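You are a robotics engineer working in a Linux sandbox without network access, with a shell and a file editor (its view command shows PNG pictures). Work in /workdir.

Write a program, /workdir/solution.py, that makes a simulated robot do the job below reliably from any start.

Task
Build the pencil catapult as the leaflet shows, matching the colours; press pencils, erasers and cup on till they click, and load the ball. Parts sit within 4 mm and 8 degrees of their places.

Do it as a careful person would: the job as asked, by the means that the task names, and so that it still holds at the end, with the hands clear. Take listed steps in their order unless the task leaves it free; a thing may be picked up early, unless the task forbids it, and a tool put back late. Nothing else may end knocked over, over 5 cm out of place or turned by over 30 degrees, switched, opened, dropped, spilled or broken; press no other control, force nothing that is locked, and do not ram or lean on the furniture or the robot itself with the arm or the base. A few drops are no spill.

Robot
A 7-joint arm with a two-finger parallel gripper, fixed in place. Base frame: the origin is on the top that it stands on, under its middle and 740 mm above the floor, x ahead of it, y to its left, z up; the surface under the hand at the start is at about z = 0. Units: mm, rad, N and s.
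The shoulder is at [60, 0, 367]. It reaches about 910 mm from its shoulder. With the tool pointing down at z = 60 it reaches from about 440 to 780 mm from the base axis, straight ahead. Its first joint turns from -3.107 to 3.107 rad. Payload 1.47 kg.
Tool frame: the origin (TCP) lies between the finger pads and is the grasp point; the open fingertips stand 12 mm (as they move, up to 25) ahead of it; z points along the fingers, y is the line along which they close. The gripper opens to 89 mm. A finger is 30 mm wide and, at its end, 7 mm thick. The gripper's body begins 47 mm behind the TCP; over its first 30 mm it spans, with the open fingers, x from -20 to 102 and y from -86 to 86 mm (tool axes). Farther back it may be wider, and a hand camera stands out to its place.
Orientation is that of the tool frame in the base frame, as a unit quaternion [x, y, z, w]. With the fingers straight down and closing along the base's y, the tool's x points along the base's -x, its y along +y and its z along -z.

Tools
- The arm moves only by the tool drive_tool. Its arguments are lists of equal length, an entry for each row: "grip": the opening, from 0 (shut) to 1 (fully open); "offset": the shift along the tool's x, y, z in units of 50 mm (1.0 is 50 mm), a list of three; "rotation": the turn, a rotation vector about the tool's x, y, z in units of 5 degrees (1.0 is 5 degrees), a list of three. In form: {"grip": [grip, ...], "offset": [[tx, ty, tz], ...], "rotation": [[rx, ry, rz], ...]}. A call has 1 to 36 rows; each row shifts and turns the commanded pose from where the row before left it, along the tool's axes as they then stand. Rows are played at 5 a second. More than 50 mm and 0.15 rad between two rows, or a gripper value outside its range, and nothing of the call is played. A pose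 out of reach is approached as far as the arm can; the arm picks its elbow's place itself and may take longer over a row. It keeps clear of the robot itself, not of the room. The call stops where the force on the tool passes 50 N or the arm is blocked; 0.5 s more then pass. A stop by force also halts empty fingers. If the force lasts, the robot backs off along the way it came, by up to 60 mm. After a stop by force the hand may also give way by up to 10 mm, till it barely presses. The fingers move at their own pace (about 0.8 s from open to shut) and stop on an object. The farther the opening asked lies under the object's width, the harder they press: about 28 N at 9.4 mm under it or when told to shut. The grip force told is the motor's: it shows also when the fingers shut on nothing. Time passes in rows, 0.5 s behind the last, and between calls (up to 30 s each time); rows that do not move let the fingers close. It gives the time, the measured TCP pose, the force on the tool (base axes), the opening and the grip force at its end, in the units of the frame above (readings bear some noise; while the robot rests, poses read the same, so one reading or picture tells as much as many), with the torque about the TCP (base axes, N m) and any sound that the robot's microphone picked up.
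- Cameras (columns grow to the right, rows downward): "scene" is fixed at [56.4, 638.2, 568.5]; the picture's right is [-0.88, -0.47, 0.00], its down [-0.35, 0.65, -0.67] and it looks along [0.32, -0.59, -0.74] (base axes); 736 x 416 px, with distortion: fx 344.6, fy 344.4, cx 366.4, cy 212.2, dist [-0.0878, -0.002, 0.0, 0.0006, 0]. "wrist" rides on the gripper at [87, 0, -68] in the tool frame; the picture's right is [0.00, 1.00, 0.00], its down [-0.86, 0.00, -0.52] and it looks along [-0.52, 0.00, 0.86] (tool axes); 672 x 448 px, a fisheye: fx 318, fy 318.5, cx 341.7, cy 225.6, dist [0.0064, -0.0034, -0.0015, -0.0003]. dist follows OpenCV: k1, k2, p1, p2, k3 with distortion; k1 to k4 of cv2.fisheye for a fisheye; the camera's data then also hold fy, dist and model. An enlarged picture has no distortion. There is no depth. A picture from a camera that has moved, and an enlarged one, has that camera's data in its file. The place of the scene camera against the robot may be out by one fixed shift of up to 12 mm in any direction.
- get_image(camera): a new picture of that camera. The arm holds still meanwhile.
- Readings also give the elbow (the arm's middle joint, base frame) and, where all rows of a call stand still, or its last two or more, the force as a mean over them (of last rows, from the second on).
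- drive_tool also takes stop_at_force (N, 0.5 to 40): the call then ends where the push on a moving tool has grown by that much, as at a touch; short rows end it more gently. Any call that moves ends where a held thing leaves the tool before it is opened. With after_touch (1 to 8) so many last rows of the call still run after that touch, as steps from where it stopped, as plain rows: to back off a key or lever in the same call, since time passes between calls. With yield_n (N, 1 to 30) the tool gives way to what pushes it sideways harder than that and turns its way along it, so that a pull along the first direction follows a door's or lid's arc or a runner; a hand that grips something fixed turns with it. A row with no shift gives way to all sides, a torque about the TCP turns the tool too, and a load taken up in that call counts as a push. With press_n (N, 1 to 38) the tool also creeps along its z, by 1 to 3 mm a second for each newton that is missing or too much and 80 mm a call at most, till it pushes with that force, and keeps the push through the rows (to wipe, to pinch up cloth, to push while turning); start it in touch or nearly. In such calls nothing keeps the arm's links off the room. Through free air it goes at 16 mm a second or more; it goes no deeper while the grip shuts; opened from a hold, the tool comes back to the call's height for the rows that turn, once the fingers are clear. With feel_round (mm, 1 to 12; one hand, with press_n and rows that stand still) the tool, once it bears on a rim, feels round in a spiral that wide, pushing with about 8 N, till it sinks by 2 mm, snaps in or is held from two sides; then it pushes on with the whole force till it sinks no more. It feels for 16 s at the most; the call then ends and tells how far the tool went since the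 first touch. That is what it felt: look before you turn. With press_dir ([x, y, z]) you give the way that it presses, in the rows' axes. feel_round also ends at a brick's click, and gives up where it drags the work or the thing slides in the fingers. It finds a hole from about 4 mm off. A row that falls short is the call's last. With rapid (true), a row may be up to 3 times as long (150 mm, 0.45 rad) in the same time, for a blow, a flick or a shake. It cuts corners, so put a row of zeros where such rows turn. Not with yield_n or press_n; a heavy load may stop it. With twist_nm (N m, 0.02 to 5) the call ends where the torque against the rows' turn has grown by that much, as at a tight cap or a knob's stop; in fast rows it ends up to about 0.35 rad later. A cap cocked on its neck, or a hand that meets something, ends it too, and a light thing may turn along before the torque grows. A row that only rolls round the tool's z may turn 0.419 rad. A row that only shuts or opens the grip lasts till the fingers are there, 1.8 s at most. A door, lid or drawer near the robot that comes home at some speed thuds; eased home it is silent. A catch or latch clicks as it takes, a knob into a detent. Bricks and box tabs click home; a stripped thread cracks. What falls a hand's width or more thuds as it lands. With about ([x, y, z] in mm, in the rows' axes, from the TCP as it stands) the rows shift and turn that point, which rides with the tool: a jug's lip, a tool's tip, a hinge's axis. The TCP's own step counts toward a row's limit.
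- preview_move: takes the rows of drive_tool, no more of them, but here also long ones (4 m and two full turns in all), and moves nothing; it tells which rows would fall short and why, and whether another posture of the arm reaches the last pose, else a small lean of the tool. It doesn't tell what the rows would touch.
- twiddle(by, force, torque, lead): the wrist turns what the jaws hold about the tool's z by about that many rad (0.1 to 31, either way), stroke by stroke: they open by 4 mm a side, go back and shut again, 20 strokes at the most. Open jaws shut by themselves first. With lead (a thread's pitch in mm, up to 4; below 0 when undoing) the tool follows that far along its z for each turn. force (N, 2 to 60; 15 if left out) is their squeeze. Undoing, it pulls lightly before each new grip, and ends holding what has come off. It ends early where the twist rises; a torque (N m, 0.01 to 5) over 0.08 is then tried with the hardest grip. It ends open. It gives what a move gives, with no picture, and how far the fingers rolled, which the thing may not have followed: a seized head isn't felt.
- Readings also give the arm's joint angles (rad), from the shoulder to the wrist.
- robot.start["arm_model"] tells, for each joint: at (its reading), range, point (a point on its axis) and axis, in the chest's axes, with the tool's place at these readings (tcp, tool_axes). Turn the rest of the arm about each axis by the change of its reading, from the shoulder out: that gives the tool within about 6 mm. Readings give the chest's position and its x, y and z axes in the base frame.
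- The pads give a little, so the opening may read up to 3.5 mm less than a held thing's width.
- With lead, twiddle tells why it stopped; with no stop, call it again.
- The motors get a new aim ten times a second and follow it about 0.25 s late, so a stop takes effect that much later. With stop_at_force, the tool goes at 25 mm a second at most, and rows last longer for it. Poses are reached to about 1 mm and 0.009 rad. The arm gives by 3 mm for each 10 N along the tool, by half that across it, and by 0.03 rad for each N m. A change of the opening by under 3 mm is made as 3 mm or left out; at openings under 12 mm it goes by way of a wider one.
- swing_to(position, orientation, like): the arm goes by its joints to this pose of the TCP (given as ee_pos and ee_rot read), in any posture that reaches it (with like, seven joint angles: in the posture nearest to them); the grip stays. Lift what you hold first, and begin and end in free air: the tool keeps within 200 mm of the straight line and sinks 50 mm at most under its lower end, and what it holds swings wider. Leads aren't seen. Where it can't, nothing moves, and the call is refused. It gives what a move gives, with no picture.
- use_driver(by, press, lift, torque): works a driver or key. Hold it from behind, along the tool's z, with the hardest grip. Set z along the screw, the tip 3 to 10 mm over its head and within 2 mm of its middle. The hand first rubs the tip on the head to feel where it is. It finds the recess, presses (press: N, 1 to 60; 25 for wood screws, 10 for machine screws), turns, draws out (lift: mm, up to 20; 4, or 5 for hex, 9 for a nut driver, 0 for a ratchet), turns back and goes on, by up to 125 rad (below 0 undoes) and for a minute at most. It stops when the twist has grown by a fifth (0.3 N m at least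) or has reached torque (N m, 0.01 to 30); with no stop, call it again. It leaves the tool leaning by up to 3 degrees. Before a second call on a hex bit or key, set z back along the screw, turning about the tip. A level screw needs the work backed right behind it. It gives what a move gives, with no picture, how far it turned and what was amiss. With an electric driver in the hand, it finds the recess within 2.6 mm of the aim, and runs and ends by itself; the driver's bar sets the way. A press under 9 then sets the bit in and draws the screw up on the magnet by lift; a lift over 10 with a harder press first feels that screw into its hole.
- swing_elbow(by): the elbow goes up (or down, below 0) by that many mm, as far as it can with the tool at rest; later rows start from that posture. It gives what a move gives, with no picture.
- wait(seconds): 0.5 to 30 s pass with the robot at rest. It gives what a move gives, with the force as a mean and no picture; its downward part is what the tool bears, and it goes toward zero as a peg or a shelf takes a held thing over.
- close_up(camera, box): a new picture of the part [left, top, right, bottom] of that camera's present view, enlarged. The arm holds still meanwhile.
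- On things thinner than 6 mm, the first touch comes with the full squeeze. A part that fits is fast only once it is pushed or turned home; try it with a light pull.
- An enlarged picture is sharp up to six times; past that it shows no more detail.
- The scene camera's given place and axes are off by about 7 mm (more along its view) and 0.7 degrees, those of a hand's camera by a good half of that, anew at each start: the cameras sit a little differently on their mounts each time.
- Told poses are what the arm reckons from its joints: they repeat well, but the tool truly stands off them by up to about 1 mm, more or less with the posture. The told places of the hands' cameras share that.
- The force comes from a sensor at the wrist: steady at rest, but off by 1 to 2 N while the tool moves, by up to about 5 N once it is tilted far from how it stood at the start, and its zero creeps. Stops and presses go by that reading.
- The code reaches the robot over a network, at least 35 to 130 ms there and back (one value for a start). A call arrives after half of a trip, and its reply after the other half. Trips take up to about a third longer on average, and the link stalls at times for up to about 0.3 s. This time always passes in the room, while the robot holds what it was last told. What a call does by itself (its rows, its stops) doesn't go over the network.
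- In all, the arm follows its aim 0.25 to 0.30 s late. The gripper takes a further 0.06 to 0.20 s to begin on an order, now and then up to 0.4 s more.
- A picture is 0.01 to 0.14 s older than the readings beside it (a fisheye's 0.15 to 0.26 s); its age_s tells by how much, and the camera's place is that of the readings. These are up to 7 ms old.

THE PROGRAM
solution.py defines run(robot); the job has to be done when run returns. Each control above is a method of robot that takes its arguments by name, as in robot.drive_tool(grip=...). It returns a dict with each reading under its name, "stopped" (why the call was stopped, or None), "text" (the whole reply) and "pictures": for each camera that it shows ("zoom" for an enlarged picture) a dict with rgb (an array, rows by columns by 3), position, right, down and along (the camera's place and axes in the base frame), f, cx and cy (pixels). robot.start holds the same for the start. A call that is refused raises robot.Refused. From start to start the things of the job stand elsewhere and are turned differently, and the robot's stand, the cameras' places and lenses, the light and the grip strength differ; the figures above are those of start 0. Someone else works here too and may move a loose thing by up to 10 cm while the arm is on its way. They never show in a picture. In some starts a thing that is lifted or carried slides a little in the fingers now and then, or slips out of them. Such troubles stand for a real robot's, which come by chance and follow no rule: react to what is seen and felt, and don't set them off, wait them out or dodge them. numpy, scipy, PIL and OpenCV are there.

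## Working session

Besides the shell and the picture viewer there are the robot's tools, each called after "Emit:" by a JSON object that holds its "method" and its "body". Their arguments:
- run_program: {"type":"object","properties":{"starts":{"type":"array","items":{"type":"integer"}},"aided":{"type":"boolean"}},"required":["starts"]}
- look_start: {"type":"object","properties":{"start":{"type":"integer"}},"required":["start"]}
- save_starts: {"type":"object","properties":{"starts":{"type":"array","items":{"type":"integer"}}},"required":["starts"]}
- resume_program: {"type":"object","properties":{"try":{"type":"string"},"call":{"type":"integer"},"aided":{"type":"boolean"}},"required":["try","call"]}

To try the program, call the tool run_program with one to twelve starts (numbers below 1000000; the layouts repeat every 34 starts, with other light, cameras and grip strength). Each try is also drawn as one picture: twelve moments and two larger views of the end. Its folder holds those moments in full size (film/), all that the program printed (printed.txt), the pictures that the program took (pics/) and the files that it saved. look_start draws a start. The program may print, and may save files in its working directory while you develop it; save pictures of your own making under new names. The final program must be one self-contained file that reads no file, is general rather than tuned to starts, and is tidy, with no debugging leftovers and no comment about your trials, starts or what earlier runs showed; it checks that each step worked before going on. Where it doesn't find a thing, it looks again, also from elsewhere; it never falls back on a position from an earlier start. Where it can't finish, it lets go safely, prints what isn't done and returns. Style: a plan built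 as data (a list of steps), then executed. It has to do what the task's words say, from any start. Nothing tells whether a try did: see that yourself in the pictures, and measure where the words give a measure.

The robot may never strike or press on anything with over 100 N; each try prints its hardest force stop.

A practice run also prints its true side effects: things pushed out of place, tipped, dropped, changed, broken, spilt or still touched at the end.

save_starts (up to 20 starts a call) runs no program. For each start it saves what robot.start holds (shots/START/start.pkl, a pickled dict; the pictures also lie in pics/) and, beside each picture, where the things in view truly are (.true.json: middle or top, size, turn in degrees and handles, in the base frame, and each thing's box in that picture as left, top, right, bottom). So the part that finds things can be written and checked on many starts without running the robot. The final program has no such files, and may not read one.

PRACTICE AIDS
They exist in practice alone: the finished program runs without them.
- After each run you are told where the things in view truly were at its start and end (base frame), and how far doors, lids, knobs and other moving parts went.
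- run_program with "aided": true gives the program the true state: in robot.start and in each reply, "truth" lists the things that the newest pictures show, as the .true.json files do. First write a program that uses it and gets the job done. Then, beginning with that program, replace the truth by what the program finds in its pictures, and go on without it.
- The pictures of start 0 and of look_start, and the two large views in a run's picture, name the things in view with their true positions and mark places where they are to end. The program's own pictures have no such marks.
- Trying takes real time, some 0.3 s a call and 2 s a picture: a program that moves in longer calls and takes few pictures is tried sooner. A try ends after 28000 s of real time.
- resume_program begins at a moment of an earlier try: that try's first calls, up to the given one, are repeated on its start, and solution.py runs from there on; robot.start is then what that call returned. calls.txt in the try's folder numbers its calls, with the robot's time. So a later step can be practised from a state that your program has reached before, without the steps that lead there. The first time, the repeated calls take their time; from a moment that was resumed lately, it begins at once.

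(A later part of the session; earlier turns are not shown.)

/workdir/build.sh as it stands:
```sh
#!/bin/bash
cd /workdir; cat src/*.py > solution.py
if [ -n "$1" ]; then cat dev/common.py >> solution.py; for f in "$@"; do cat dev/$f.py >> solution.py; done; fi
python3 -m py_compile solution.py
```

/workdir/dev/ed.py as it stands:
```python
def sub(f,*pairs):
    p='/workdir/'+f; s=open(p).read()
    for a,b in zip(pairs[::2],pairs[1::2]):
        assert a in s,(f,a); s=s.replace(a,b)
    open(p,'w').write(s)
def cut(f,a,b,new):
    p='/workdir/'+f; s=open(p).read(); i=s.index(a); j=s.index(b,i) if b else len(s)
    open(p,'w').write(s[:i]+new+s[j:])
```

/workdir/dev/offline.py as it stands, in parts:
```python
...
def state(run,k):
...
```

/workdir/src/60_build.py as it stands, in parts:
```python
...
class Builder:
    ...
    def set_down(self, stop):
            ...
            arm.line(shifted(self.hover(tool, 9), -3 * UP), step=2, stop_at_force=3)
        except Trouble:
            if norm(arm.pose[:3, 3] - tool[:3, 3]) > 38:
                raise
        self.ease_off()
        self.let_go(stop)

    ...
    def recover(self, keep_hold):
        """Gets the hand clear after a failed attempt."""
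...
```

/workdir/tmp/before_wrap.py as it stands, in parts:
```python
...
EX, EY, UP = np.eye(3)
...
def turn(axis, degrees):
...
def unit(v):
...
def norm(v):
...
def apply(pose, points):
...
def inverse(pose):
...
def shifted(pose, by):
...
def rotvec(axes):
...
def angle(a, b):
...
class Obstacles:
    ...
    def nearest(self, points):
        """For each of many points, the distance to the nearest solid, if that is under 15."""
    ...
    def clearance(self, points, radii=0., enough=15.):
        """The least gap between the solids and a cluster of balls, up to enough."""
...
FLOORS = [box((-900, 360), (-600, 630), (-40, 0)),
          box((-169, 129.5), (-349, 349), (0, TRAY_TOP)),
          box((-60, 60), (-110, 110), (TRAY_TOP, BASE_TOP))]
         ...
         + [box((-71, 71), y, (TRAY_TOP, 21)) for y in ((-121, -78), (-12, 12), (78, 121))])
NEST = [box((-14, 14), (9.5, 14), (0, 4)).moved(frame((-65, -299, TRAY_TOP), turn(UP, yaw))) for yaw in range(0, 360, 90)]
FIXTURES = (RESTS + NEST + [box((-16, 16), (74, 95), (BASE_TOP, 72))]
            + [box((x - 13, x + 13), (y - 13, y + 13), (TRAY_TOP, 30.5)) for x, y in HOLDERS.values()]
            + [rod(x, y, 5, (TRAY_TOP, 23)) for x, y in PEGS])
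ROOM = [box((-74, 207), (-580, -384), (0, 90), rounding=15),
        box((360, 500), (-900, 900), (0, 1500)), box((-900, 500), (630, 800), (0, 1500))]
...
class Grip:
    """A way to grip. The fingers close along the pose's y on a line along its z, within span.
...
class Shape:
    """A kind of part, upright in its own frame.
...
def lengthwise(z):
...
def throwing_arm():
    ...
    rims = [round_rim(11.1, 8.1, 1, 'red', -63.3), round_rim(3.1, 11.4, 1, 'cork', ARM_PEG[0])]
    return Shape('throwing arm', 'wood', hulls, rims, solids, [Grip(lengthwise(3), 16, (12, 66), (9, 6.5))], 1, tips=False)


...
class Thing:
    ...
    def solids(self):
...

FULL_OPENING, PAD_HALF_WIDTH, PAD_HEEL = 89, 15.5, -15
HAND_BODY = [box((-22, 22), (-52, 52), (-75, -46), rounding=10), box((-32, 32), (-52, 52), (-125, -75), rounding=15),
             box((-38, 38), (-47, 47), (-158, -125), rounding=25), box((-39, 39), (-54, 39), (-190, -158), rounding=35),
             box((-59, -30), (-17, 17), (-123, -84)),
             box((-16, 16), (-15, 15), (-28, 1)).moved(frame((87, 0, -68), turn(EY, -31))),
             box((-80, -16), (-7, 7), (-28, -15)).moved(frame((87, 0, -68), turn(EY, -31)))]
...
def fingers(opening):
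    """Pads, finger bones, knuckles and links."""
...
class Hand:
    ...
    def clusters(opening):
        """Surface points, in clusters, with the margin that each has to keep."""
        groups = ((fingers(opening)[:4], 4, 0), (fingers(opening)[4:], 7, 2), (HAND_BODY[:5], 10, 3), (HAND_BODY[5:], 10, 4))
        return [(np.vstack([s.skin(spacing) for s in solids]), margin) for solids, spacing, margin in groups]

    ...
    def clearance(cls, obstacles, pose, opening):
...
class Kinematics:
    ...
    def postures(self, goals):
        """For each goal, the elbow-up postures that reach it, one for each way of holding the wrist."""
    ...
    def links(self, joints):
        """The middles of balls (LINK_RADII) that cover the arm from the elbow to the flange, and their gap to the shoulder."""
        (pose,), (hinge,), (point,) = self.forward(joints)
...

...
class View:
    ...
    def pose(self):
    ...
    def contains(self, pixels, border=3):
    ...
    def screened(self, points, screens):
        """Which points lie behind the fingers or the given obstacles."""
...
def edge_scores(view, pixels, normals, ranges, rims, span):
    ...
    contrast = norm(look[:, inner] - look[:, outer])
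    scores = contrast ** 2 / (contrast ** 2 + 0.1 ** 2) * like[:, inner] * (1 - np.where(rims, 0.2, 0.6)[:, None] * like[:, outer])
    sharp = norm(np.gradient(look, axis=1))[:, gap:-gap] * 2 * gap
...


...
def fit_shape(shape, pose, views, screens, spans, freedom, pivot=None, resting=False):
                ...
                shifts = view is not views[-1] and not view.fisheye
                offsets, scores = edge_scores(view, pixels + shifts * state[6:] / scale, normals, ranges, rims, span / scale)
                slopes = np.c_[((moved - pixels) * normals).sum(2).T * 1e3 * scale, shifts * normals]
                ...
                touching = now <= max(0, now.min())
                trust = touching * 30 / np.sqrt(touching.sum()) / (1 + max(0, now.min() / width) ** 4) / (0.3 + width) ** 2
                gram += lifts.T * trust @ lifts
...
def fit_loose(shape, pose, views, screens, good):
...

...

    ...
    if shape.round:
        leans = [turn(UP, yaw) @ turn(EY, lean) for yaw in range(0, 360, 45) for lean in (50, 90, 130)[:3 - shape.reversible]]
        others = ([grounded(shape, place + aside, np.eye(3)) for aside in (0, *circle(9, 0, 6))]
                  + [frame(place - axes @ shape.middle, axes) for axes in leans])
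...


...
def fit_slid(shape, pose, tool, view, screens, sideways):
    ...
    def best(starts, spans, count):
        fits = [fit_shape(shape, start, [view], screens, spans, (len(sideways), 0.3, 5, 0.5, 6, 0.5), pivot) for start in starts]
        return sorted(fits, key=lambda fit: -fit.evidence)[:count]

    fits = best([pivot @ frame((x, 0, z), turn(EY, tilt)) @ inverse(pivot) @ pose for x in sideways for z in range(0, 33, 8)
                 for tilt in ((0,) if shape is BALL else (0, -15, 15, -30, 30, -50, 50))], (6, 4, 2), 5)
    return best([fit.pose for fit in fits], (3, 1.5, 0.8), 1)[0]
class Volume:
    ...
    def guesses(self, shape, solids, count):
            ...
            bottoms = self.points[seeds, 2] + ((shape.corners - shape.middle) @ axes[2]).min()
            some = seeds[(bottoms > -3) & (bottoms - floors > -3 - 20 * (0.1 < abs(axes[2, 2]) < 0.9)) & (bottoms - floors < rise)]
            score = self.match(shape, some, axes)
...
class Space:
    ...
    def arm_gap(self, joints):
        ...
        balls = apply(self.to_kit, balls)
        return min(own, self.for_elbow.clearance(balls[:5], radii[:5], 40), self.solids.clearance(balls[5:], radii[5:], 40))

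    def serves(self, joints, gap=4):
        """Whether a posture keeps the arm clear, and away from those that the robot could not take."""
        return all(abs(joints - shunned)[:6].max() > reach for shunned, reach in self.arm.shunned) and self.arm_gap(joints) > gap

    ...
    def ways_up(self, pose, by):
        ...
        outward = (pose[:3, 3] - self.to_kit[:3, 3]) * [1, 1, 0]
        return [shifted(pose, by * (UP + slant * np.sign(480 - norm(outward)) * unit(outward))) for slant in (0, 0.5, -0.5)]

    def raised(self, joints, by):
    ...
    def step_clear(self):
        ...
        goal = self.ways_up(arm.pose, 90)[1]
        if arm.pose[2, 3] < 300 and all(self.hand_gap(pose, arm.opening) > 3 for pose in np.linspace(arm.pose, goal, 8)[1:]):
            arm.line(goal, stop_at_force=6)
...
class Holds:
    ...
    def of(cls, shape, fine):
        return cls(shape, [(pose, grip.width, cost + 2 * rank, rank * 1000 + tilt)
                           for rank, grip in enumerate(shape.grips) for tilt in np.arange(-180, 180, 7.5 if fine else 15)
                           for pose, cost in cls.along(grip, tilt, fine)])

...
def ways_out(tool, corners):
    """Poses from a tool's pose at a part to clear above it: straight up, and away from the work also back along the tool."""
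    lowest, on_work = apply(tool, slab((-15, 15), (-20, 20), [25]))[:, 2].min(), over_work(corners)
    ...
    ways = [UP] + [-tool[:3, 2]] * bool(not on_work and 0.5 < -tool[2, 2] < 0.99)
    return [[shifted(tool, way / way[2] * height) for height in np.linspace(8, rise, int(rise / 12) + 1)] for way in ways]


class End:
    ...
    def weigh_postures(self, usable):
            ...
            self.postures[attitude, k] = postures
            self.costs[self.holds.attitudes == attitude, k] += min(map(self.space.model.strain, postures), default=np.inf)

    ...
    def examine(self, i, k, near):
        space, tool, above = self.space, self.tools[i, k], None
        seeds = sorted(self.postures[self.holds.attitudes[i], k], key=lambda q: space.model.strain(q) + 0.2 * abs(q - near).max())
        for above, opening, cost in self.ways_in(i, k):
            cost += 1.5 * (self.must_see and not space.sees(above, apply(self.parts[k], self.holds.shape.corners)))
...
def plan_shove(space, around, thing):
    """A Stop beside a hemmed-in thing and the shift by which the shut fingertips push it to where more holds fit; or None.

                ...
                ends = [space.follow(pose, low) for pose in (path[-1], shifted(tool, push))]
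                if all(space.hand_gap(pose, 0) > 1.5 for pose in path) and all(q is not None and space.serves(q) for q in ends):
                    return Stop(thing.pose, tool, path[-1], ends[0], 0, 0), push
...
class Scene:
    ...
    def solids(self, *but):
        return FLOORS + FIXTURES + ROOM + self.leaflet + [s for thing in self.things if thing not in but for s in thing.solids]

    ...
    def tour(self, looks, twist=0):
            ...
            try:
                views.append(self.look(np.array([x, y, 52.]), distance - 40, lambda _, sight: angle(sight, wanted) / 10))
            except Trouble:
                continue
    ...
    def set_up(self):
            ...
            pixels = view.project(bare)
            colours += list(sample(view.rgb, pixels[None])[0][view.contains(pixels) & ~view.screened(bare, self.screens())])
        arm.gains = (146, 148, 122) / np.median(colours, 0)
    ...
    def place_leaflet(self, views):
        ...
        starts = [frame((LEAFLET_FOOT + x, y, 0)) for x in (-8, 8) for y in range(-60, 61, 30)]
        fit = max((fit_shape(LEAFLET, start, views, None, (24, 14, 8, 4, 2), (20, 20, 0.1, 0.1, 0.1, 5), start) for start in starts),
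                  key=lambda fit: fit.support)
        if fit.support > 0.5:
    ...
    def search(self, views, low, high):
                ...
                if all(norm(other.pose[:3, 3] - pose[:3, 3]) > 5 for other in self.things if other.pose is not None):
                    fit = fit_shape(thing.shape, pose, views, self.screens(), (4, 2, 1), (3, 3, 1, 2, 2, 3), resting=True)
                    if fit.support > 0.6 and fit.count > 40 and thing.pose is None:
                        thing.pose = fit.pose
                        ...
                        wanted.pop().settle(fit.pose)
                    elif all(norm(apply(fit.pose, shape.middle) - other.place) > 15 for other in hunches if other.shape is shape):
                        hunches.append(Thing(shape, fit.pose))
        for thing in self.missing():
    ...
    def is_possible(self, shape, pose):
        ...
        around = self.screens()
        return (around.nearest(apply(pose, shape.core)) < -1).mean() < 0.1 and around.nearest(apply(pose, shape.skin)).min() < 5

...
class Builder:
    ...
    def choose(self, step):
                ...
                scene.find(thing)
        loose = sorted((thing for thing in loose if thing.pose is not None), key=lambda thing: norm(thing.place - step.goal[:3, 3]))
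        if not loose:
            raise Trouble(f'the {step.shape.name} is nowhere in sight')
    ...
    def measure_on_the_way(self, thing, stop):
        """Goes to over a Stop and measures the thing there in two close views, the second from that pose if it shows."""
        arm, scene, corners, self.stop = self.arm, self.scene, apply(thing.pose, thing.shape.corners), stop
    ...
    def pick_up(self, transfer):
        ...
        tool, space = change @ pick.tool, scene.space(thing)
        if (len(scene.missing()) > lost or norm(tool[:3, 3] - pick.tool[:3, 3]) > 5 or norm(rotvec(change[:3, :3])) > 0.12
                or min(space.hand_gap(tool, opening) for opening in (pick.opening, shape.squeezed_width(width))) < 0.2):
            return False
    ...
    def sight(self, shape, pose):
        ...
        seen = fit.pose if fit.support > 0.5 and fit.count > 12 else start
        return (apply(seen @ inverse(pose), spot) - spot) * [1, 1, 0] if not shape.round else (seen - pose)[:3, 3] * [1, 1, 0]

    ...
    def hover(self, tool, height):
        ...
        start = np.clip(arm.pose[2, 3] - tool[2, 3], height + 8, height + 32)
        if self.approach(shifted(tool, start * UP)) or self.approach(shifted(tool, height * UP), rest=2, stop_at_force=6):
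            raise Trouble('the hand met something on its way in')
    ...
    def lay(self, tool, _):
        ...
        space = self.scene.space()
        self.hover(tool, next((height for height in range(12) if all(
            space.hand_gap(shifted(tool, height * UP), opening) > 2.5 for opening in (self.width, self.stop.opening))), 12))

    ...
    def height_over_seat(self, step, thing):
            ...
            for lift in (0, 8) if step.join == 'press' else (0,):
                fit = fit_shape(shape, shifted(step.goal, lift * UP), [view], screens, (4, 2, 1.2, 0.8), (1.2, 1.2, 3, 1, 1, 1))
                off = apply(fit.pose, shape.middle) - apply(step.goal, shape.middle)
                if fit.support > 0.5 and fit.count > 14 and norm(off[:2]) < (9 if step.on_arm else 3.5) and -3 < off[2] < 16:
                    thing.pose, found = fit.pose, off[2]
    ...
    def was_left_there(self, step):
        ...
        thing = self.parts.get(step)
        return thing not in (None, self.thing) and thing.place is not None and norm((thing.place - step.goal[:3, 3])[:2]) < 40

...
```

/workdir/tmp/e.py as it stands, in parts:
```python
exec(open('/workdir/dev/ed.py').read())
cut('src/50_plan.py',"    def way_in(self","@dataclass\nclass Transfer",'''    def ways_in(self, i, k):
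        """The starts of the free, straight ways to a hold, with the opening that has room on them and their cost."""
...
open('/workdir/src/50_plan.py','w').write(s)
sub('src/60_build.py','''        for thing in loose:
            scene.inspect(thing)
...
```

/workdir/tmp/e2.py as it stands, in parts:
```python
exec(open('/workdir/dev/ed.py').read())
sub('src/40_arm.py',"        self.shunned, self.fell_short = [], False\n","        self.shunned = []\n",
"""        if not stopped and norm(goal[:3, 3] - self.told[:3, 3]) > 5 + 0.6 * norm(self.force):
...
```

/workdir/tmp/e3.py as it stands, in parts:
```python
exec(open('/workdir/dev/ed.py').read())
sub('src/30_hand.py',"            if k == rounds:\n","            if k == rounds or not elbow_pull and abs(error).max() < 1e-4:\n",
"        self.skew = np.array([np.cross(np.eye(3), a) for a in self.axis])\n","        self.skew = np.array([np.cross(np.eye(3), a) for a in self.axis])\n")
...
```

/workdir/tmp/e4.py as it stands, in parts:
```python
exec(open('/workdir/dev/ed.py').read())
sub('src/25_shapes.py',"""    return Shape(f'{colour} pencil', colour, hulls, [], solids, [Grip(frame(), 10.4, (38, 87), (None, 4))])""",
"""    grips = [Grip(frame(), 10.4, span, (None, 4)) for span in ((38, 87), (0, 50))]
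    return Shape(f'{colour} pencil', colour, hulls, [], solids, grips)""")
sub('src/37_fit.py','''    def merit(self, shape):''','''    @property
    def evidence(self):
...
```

```bash
cd /workdir && cat > tmp/wrap.py <<'E'
import sys; sys.path.insert(0,'/workdir/dev')
from ed import sub
sub('src/20_kit.py',
"turn(UP, yaw))) for yaw in range(0, 360, 90)]", "turn(UP, yaw)))\n        for yaw in range(0, 360, 90)]")
sub('src/25_shapes.py',
"    return Shape('throwing arm', 'wood', hulls, rims, solids, [Grip(lengthwise(3), 16, (12, 66), (9, 6.5))], 1, tips=False)",
"    grips = [Grip(lengthwise(3), 16, (12, 66), (9, 6.5))]\n    return Shape('throwing arm', 'wood', hulls, rims, solids, grips, 1, tips=False)")
sub('src/30_hand.py',
"FULL_OPENING, PAD_HALF_WIDTH, PAD_HEEL = 89, 15.5, -15","FULL_OPENING, PAD_HALF_WIDTH = 89, 15.5",
"(fingers(opening)[4:], 7, 2), (HAND_BODY[:5]","(fingers(opening)[4:], 7, 2),\n                  (HAND_BODY[:5]",
'"""The middles of balls (LINK_RADII) that cover the arm from the elbow to the flange, and their gap to the shoulder."""',
'"""The middles of balls (LINK_RADII) that cover the arm from elbow to flange, and their gap to the shoulder."""')
sub('src/37_fit.py',
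"    scores = contrast ** 2 / (contrast ** 2 + 0.1 ** 2) * like[:, inner] * (1 - np.where(rims, 0.2, 0.6)[:, None] * like[:, outer])",
"    unlike = 1 - np.where(rims, 0.2, 0.6)[:, None] * like[:, outer]\n    scores = contrast ** 2 / (contrast ** 2 + 0.1 ** 2) * like[:, inner] * unlike",
"                offsets, scores = edge_scores(view, pixels + shifts * state[6:] / scale, normals, ranges, rims, span / scale)",
"                expected = pixels + shifts * state[6:] / scale\n                offsets, scores = edge_scores(view, expected, normals, ranges, rims, span / scale)",
"                trust = touching * 30 / np.sqrt(touching.sum()) / (1 + max(0, now.min() / width) ** 4) / (0.3 + width) ** 2",
"                afloat = 1 + max(0, now.min() / width) ** 4\n                trust = touching * 30 / np.sqrt(touching.sum()) / afloat / (0.3 + width) ** 2",
"for yaw in range(0, 360, 45) for lean in (50, 90, 130)","for yaw in range(0, 360, 45)\n                 for lean in (50, 90, 130)",
"        fits = [fit_shape(shape, start, [view], screens, spans, (len(sideways), 0.3, 5, 0.5, 6, 0.5), pivot) for start in starts]",
"        fits = [fit_shape(shape, start, [view], screens, spans, (len(sideways), 0.3, 5, 0.5, 6, 0.5), pivot)\n                for start in starts]",
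"@ inverse(pivot) @ pose for x in sideways for z in range(0, 33, 8)","@ inverse(pivot) @ pose\n                 for x in sideways for z in range(0, 33, 8)")
sub('src/38_search.py',
"            some = seeds[(bottoms > -3) & (bottoms - floors > -3 - 20 * (0.1 < abs(axes[2, 2]) < 0.9)) & (bottoms - floors < rise)]",
"            sink = 3 + 20 * (0.1 < abs(axes[2, 2]) < 0.9)\n            some = seeds[(bottoms > -3) & (bottoms - floors > -sink) & (bottoms - floors < rise)]")
sub('src/40_arm.py',
"radii[:5], 40), self.solids.clearance(","radii[:5], 40),\n                   self.solids.clearance(",
"        return all(abs(joints - shunned)[:6].max() > reach for shunned, reach in self.arm.shunned) and self.arm_gap(joints) > gap",
"        return (all(abs(joints - shunned)[:6].max() > reach for shunned, reach in self.arm.shunned)\n                and self.arm_gap(joints) > gap)",
"* unit(outward))) for slant in","* unit(outward)))\n                for slant in",
"        if arm.pose[2, 3] < 300 and all(self.hand_gap(pose, arm.opening) > 3 for pose in np.linspace(arm.pose, goal, 8)[1:]):",
"        way = np.linspace(arm.pose, goal, 8)[1:]\n        if arm.pose[2, 3] < 300 and all(self.hand_gap(pose, arm.opening) > 3 for pose in way):")
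sub('src/50_plan.py',
"for rank, grip in enumerate(shape.grips) for tilt in","for rank, grip in enumerate(shape.grips)\n                           for tilt in",
'''"""Poses from a tool's pose at a part to clear above it: straight up, and away from the work also back along the tool."""''',
'''"""Paths from a tool's pose at a part to clear above it: straight up, and off the work also back along the tool."""''',
"int(rise / 12) + 1)] for way in ways]","int(rise / 12) + 1)]\n            for way in ways]",
"            self.costs[self.holds.attitudes == attitude, k] += min(map(self.space.model.strain, postures), default=np.inf)",
"            strain = min(map(self.space.model.strain, postures), default=np.inf)\n            self.costs[self.holds.attitudes == attitude, k] += strain",
"sorted(self.postures[self.holds.attitudes[i], k], key=","sorted(self.postures[self.holds.attitudes[i], k],\n                       key=",
'"""A Stop beside a hemmed-in thing and the shift by which the shut fingertips push it to where more holds fit; or None.',
'"""A Stop beside a hemmed-in thing, and a push with shut fingertips to where more holds fit; or None.',
"                if all(space.hand_gap(pose, 0) > 1.5 for pose in path) and all(q is not None and space.serves(q) for q in ends):",
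"                if (all(space.hand_gap(pose, 0) > 1.5 for pose in path)\n                        and all(q is not None and space.serves(q) for q in ends)):")
sub('src/55_scene.py',
"        return FLOORS + FIXTURES + ROOM + self.leaflet + [s for thing in self.things if thing not in but for s in thing.solids]",
"        parts = [solid for thing in self.things if thing not in but for solid in thing.solids]\n        return FLOORS + FIXTURES + ROOM + self.leaflet + parts",
"distance - 40, lambda _, sight: angle(sight, wanted) / 10))","distance - 40,\n                                       lambda _, sight: angle(sight, wanted) / 10))",
"            colours += list(sample(view.rgb, pixels[None])[0][view.contains(pixels) & ~view.screened(bare, self.screens())])",
"            seen = view.contains(pixels) & ~view.screened(bare, self.screens())\n            colours += list(sample(view.rgb, pixels[None])[0][seen])",
"0.1, 5), start) for start in starts),\n                  key=","0.1, 5), start)\n                   for start in starts), key=",
"(3, 3, 1, 2, 2, 3), resting=True)","(3, 3, 1, 2, 2, 3),\n                                    resting=True)",
"other.place) > 15 for other in hunches","other.place) > 15\n                             for other in hunches",
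"        return (around.nearest(apply(pose, shape.core)) < -1).mean() < 0.1 and around.nearest(apply(pose, shape.skin)).min() < 5",
"        return ((around.nearest(apply(pose, shape.core)) < -1).mean() < 0.1\n                and around.nearest(apply(pose, shape.skin)).min() < 5)")
sub('src/60_build.py',
"if thing.pose is not None), key=lambda thing: norm","if thing.pose is not None),\n                       key=lambda thing: norm",
'"""Goes to over a Stop and measures the thing there in two close views, the second from that pose if it shows."""',
'"""Goes to over a Stop and measures the thing in two close views, the second from there if it shows."""',
"pick.tool[:3, 3]) > 5 or norm(rotvec(change[:3, :3])) > 0.12","pick.tool[:3, 3]) > 5\n                or norm(rotvec(change[:3, :3])) > 0.12",
"        return (apply(seen @ inverse(pose), spot) - spot) * [1, 1, 0] if not shape.round else (seen - pose)[:3, 3] * [1, 1, 0]",
"        return ((seen - pose)[:3, 3] if shape.round else apply(seen @ inverse(pose), spot) - spot) * [1, 1, 0]",
"        if self.approach(shifted(tool, start * UP)) or self.approach(shifted(tool, height * UP), rest=2, stop_at_force=6):",
"        if (self.approach(shifted(tool, start * UP))\n                or self.approach(shifted(tool, height * UP), rest=2, stop_at_force=6)):",
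"""        self.hover(tool, next((height for height in range(12) if all(
            space.hand_gap(shifted(tool, height * UP), opening) > 2.5 for opening in (self.width, self.stop.opening))), 12))""",
"""        roomy = (height for height in range(12) if all(space.hand_gap(shifted(tool, height * UP), opening) > 2.5
                                                       for opening in (self.width, self.stop.opening)))
        self.hover(tool, next(roomy, 12))""",
"(4, 2, 1.2, 0.8), (1.2, 1.2, 3, 1, 1, 1))","(4, 2, 1.2, 0.8),\n                                (1.2, 1.2, 3, 1, 1, 1))",
"                if fit.support > 0.5 and fit.count > 14 and norm(off[:2]) < (9 if step.on_arm else 3.5) and -3 < off[2] < 16:",
"                near = norm(off[:2]) < (9 if step.on_arm else 3.5) and -3 < off[2] < 16\n                if fit.support > 0.5 and fit.count > 14 and near:",
"        return thing not in (None, self.thing) and thing.place is not None and norm((thing.place - step.goal[:3, 3])[:2]) < 40",
"        return (thing not in (None, self.thing) and thing.place is not None\n                and norm((thing.place - step.goal[:3, 3])[:2]) < 40)")
E
python3 tmp/wrap.py && ./build.sh && awk 'length>120{print FILENAME":"FNR":"$0}' src/*.py; python3 - <<'E'
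import ast,difflib
a=ast.unparse(ast.parse(open('/workdir/tmp/before_wrap.py').read())).splitlines()
b=ast.unparse(ast.parse(open('/workdir/solution.py').read())).splitlines()
for l in difflib.unified_diff(a,b,lineterm='',n=0):
    if not l.startswith('@@'): print(l[:200])
E
grep -n "#" solution.py | grep -v -- "-----"; grep -n "print\|open(\|import" solution.py
```

```text
--- 
+++ 
-    return Shape('throwing arm', 'wood', hulls, rims, solids, [Grip(lengthwise(3), 16, (12, 66), (9, 6.5))], 1, tips=False)
+    grips = [Grip(lengthwise(3), 16, (12, 66), (9, 6.5))]
+    return Shape('throwing arm', 'wood', hulls, rims, solids, grips, 1, tips=False)
-FULL_OPENING, PAD_HALF_WIDTH, PAD_HEEL = (89, 15.5, -15)
+FULL_OPENING, PAD_HALF_WIDTH = (89, 15.5)
-        """The middles of balls (LINK_RADII) that cover the arm from the elbow to the flange, and their gap to the shoulder."""
+        """The middles of balls (LINK_RADII) that cover the arm from elbow to flange, and their gap to the shoulder."""
-    scores = contrast ** 2 / (contrast ** 2 + 0.1 ** 2) * like[:, inner] * (1 - np.where(rims, 0.2, 0.6)[:, None] * like[:, outer])
+    unlike = 1 - np.where(rims, 0.2, 0.6)[:, None] * like[:, outer]
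+    scores = contrast ** 2 / (contrast ** 2 + 0.1 ** 2) * like[:, inner] * unlike
-                offsets, scores = edge_scores(view, pixels + shifts * state[6:] / scale, normals, ranges, rims, span / scale)
+                expected = pixels + shifts * state[6:] / scale
+                offsets, scores = edge_scores(view, expected, normals, ranges, rims, span / scale)
-                trust = touching * 30 / np.sqrt(touching.sum()) / (1 + max(0, now.min() / width) ** 4) / (0.3 + width) ** 2
+                afloat = 1 + max(0, now.min() / width) ** 4
+                trust = touching * 30 / np.sqrt(touching.sum()) / afloat / (0.3 + width) ** 2
-            some = seeds[(bottoms > -3) & (bottoms - floors > -3 - 20 * (0.1 < abs(axes[2, 2]) < 0.9)) & (bottoms - floors < rise)]
+            sink = 3 + 20 * (0.1 < abs(axes[2, 2]) < 0.9)
+            some = seeds[(bottoms > -3) & (bottoms - floors > -sink) & (bottoms - floors < rise)]
-        if arm.pose[2, 3] < 300 and all((self.hand_gap(pose, arm.opening) > 3 for pose in np.linspace(arm.pose, goal, 8)[1:])):
+        way = np.linspace(arm.pose, goal, 8)[1:]
+        if arm.pose[2, 3] < 300 and all((self.hand_gap(pose, arm.opening) > 3 for pose in way)):
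-    """Poses from a tool's pose at a part to clear above it: straight up, and away from the work also back along the tool."""
+    """Paths from a tool's pose at a part to clear above it: straight up, and off the work also back along the tool."""
-            self.costs[self.holds.attitudes == attitude, k] += min(map(self.space.model.strain, postures), default=np.inf)
+            strain = min(map(self.space.model.strain, postures), default=np.inf)
+            self.costs[self.holds.attitudes == attitude, k] += strain
-    """A Stop beside a hemmed-in thing and the shift by which the shut fingertips push it to where more holds fit; or None.
+    """A Stop beside a hemmed-in thing, and a push with shut fingertips to where more holds fit; or None.
-        return FLOORS + FIXTURES + ROOM + self.leaflet + [s for thing in self.things if thing not in but for s in thing.solids]
+        parts = [solid for thing in self.things if thing not in but for solid in thing.solids]
+        return FLOORS + FIXTURES + ROOM + self.leaflet + parts
-            colours += list(sample(view.rgb, pixels[None])[0][view.contains(pixels) & ~view.screened(bare, self.screens())])
+            seen = view.contains(pixels) & ~view.screened(bare, self.screens())
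+            colours += list(sample(view.rgb, pixels[None])[0][seen])
-        """Goes to over a Stop and measures the thing there in two close views, the second from that pose if it shows."""
+        """Goes to over a Stop and measures the thing in two close views, the second from there if it shows."""
-        return (apply(seen @ inverse(pose), spot) - spot) * [1, 1, 0] if not shape.round else (seen - pose)[:3, 3] * [1, 1, 0]
+        return ((seen - pose)[:3, 3] if shape.round else apply(seen @ inverse(pose), spot) - spot) * [1, 1, 0]
-        self.hover(tool, next((height for height in range(12) if all((space.hand_gap(shifted(tool, height * UP), opening) > 2.5 for opening in (self.width, self.stop.opening)))), 12))
+        roomy = (height for height in range(12) if all((space.hand_gap(shifted(tool, height * UP), opening) > 2.5 for opening in (self.width, self.stop.opening))))
+        self.hover(tool, next(roomy, 12))
-                if fit.support > 0.5 and fit.count > 14 and (norm(off[:2]) < (9 if step.on_arm else 3.5)) and (-3 < off[2] < 16):
+                near = norm(off[:2]) < (9 if step.on_arm else 3.5) and -3 < off[2] < 16
+                if fit.support > 0.5 and fit.count > 14 and near:
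720:# The ranges of log(red / green), log(blue / green) and log(brightness / that of the base's top).
727:# How much wider those ranges are from close by for the glossy tubes, which mirror what is around them.
1610:# Where the tray's own holders and rests would carry a part: first guesses, to be borne out by the pictures.
1617:# Each look: the spot on the table, the camera's distance, and how the line of sight leans along x and y.
1861:    # -- getting a part into the hand
1993:    # -- carrying it
2045:    # -- putting it on
2144:    # -- checking and trying again
8:import contextlib
9:import functools
10:import itertools
11:import re
12:from dataclasses import dataclass, replace
14:import cv2
15:import numpy as np
16:from scipy.optimize import least_squares
17:from scipy.spatial.transform import Rotation
343:    """The leaning sheet, known by its edges and by the plan view that is printed on it."""
2307:        print(f'Stopped: {trouble}.')
2310:    print('Not done: ' + '; '.join(map(str, left)) if left else 'The catapult is built and loaded.')
```

```bash
cd /workdir && python3 - <<'E'
import sys; sys.path.insert(0,'/workdir/dev')
from ed import sub
sub('src/60_build.py',
"""            except Trouble:
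                self.recover(keep_hold=attempt % 2)
                if attempt == self.ATTEMPTS:
                    raise
""",
"""            except Trouble as trouble:
                self.recover(keep_hold=attempt % 2)
                if attempt == self.ATTEMPTS:
                    raise
                print(f'Trying again ({step}): {trouble}.')
""")
E
./build.sh && cp -r src bak/src026 && cp solution.py bak/solution026.py && tail -25 solution.py
```

```text
        self.recover(keep_hold=False)
        if self.thing is not None:
            arm.line(shifted(arm.pose, -250 * UP), stop_at_force=3)
            self.release()
        for height in (100, 50):
            clear = shifted(arm.pose, height * UP)
            if self.scene.space().follow(clear, arm.joints) is not None:
                arm.line(clear, stop_at_force=10)
                break


def run(robot):
    arm = Arm(robot)
    builder, left = Builder(arm, Scene(arm)), list(PLAN)
    try:
        find_kit(arm)
        builder.scene.set_up()
        while left:
            builder.carry_out(left[0])
            left.pop(0)
    except (Trouble, robot.Refused) as trouble:
        print(f'Stopped: {trouble}.')
    with contextlib.suppress(Trouble, robot.Refused):
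        builder.withdraw()
    print('Not done: ' + '; '.join(map(str, left)) if left else 'The catapult is built and loaded.')
```

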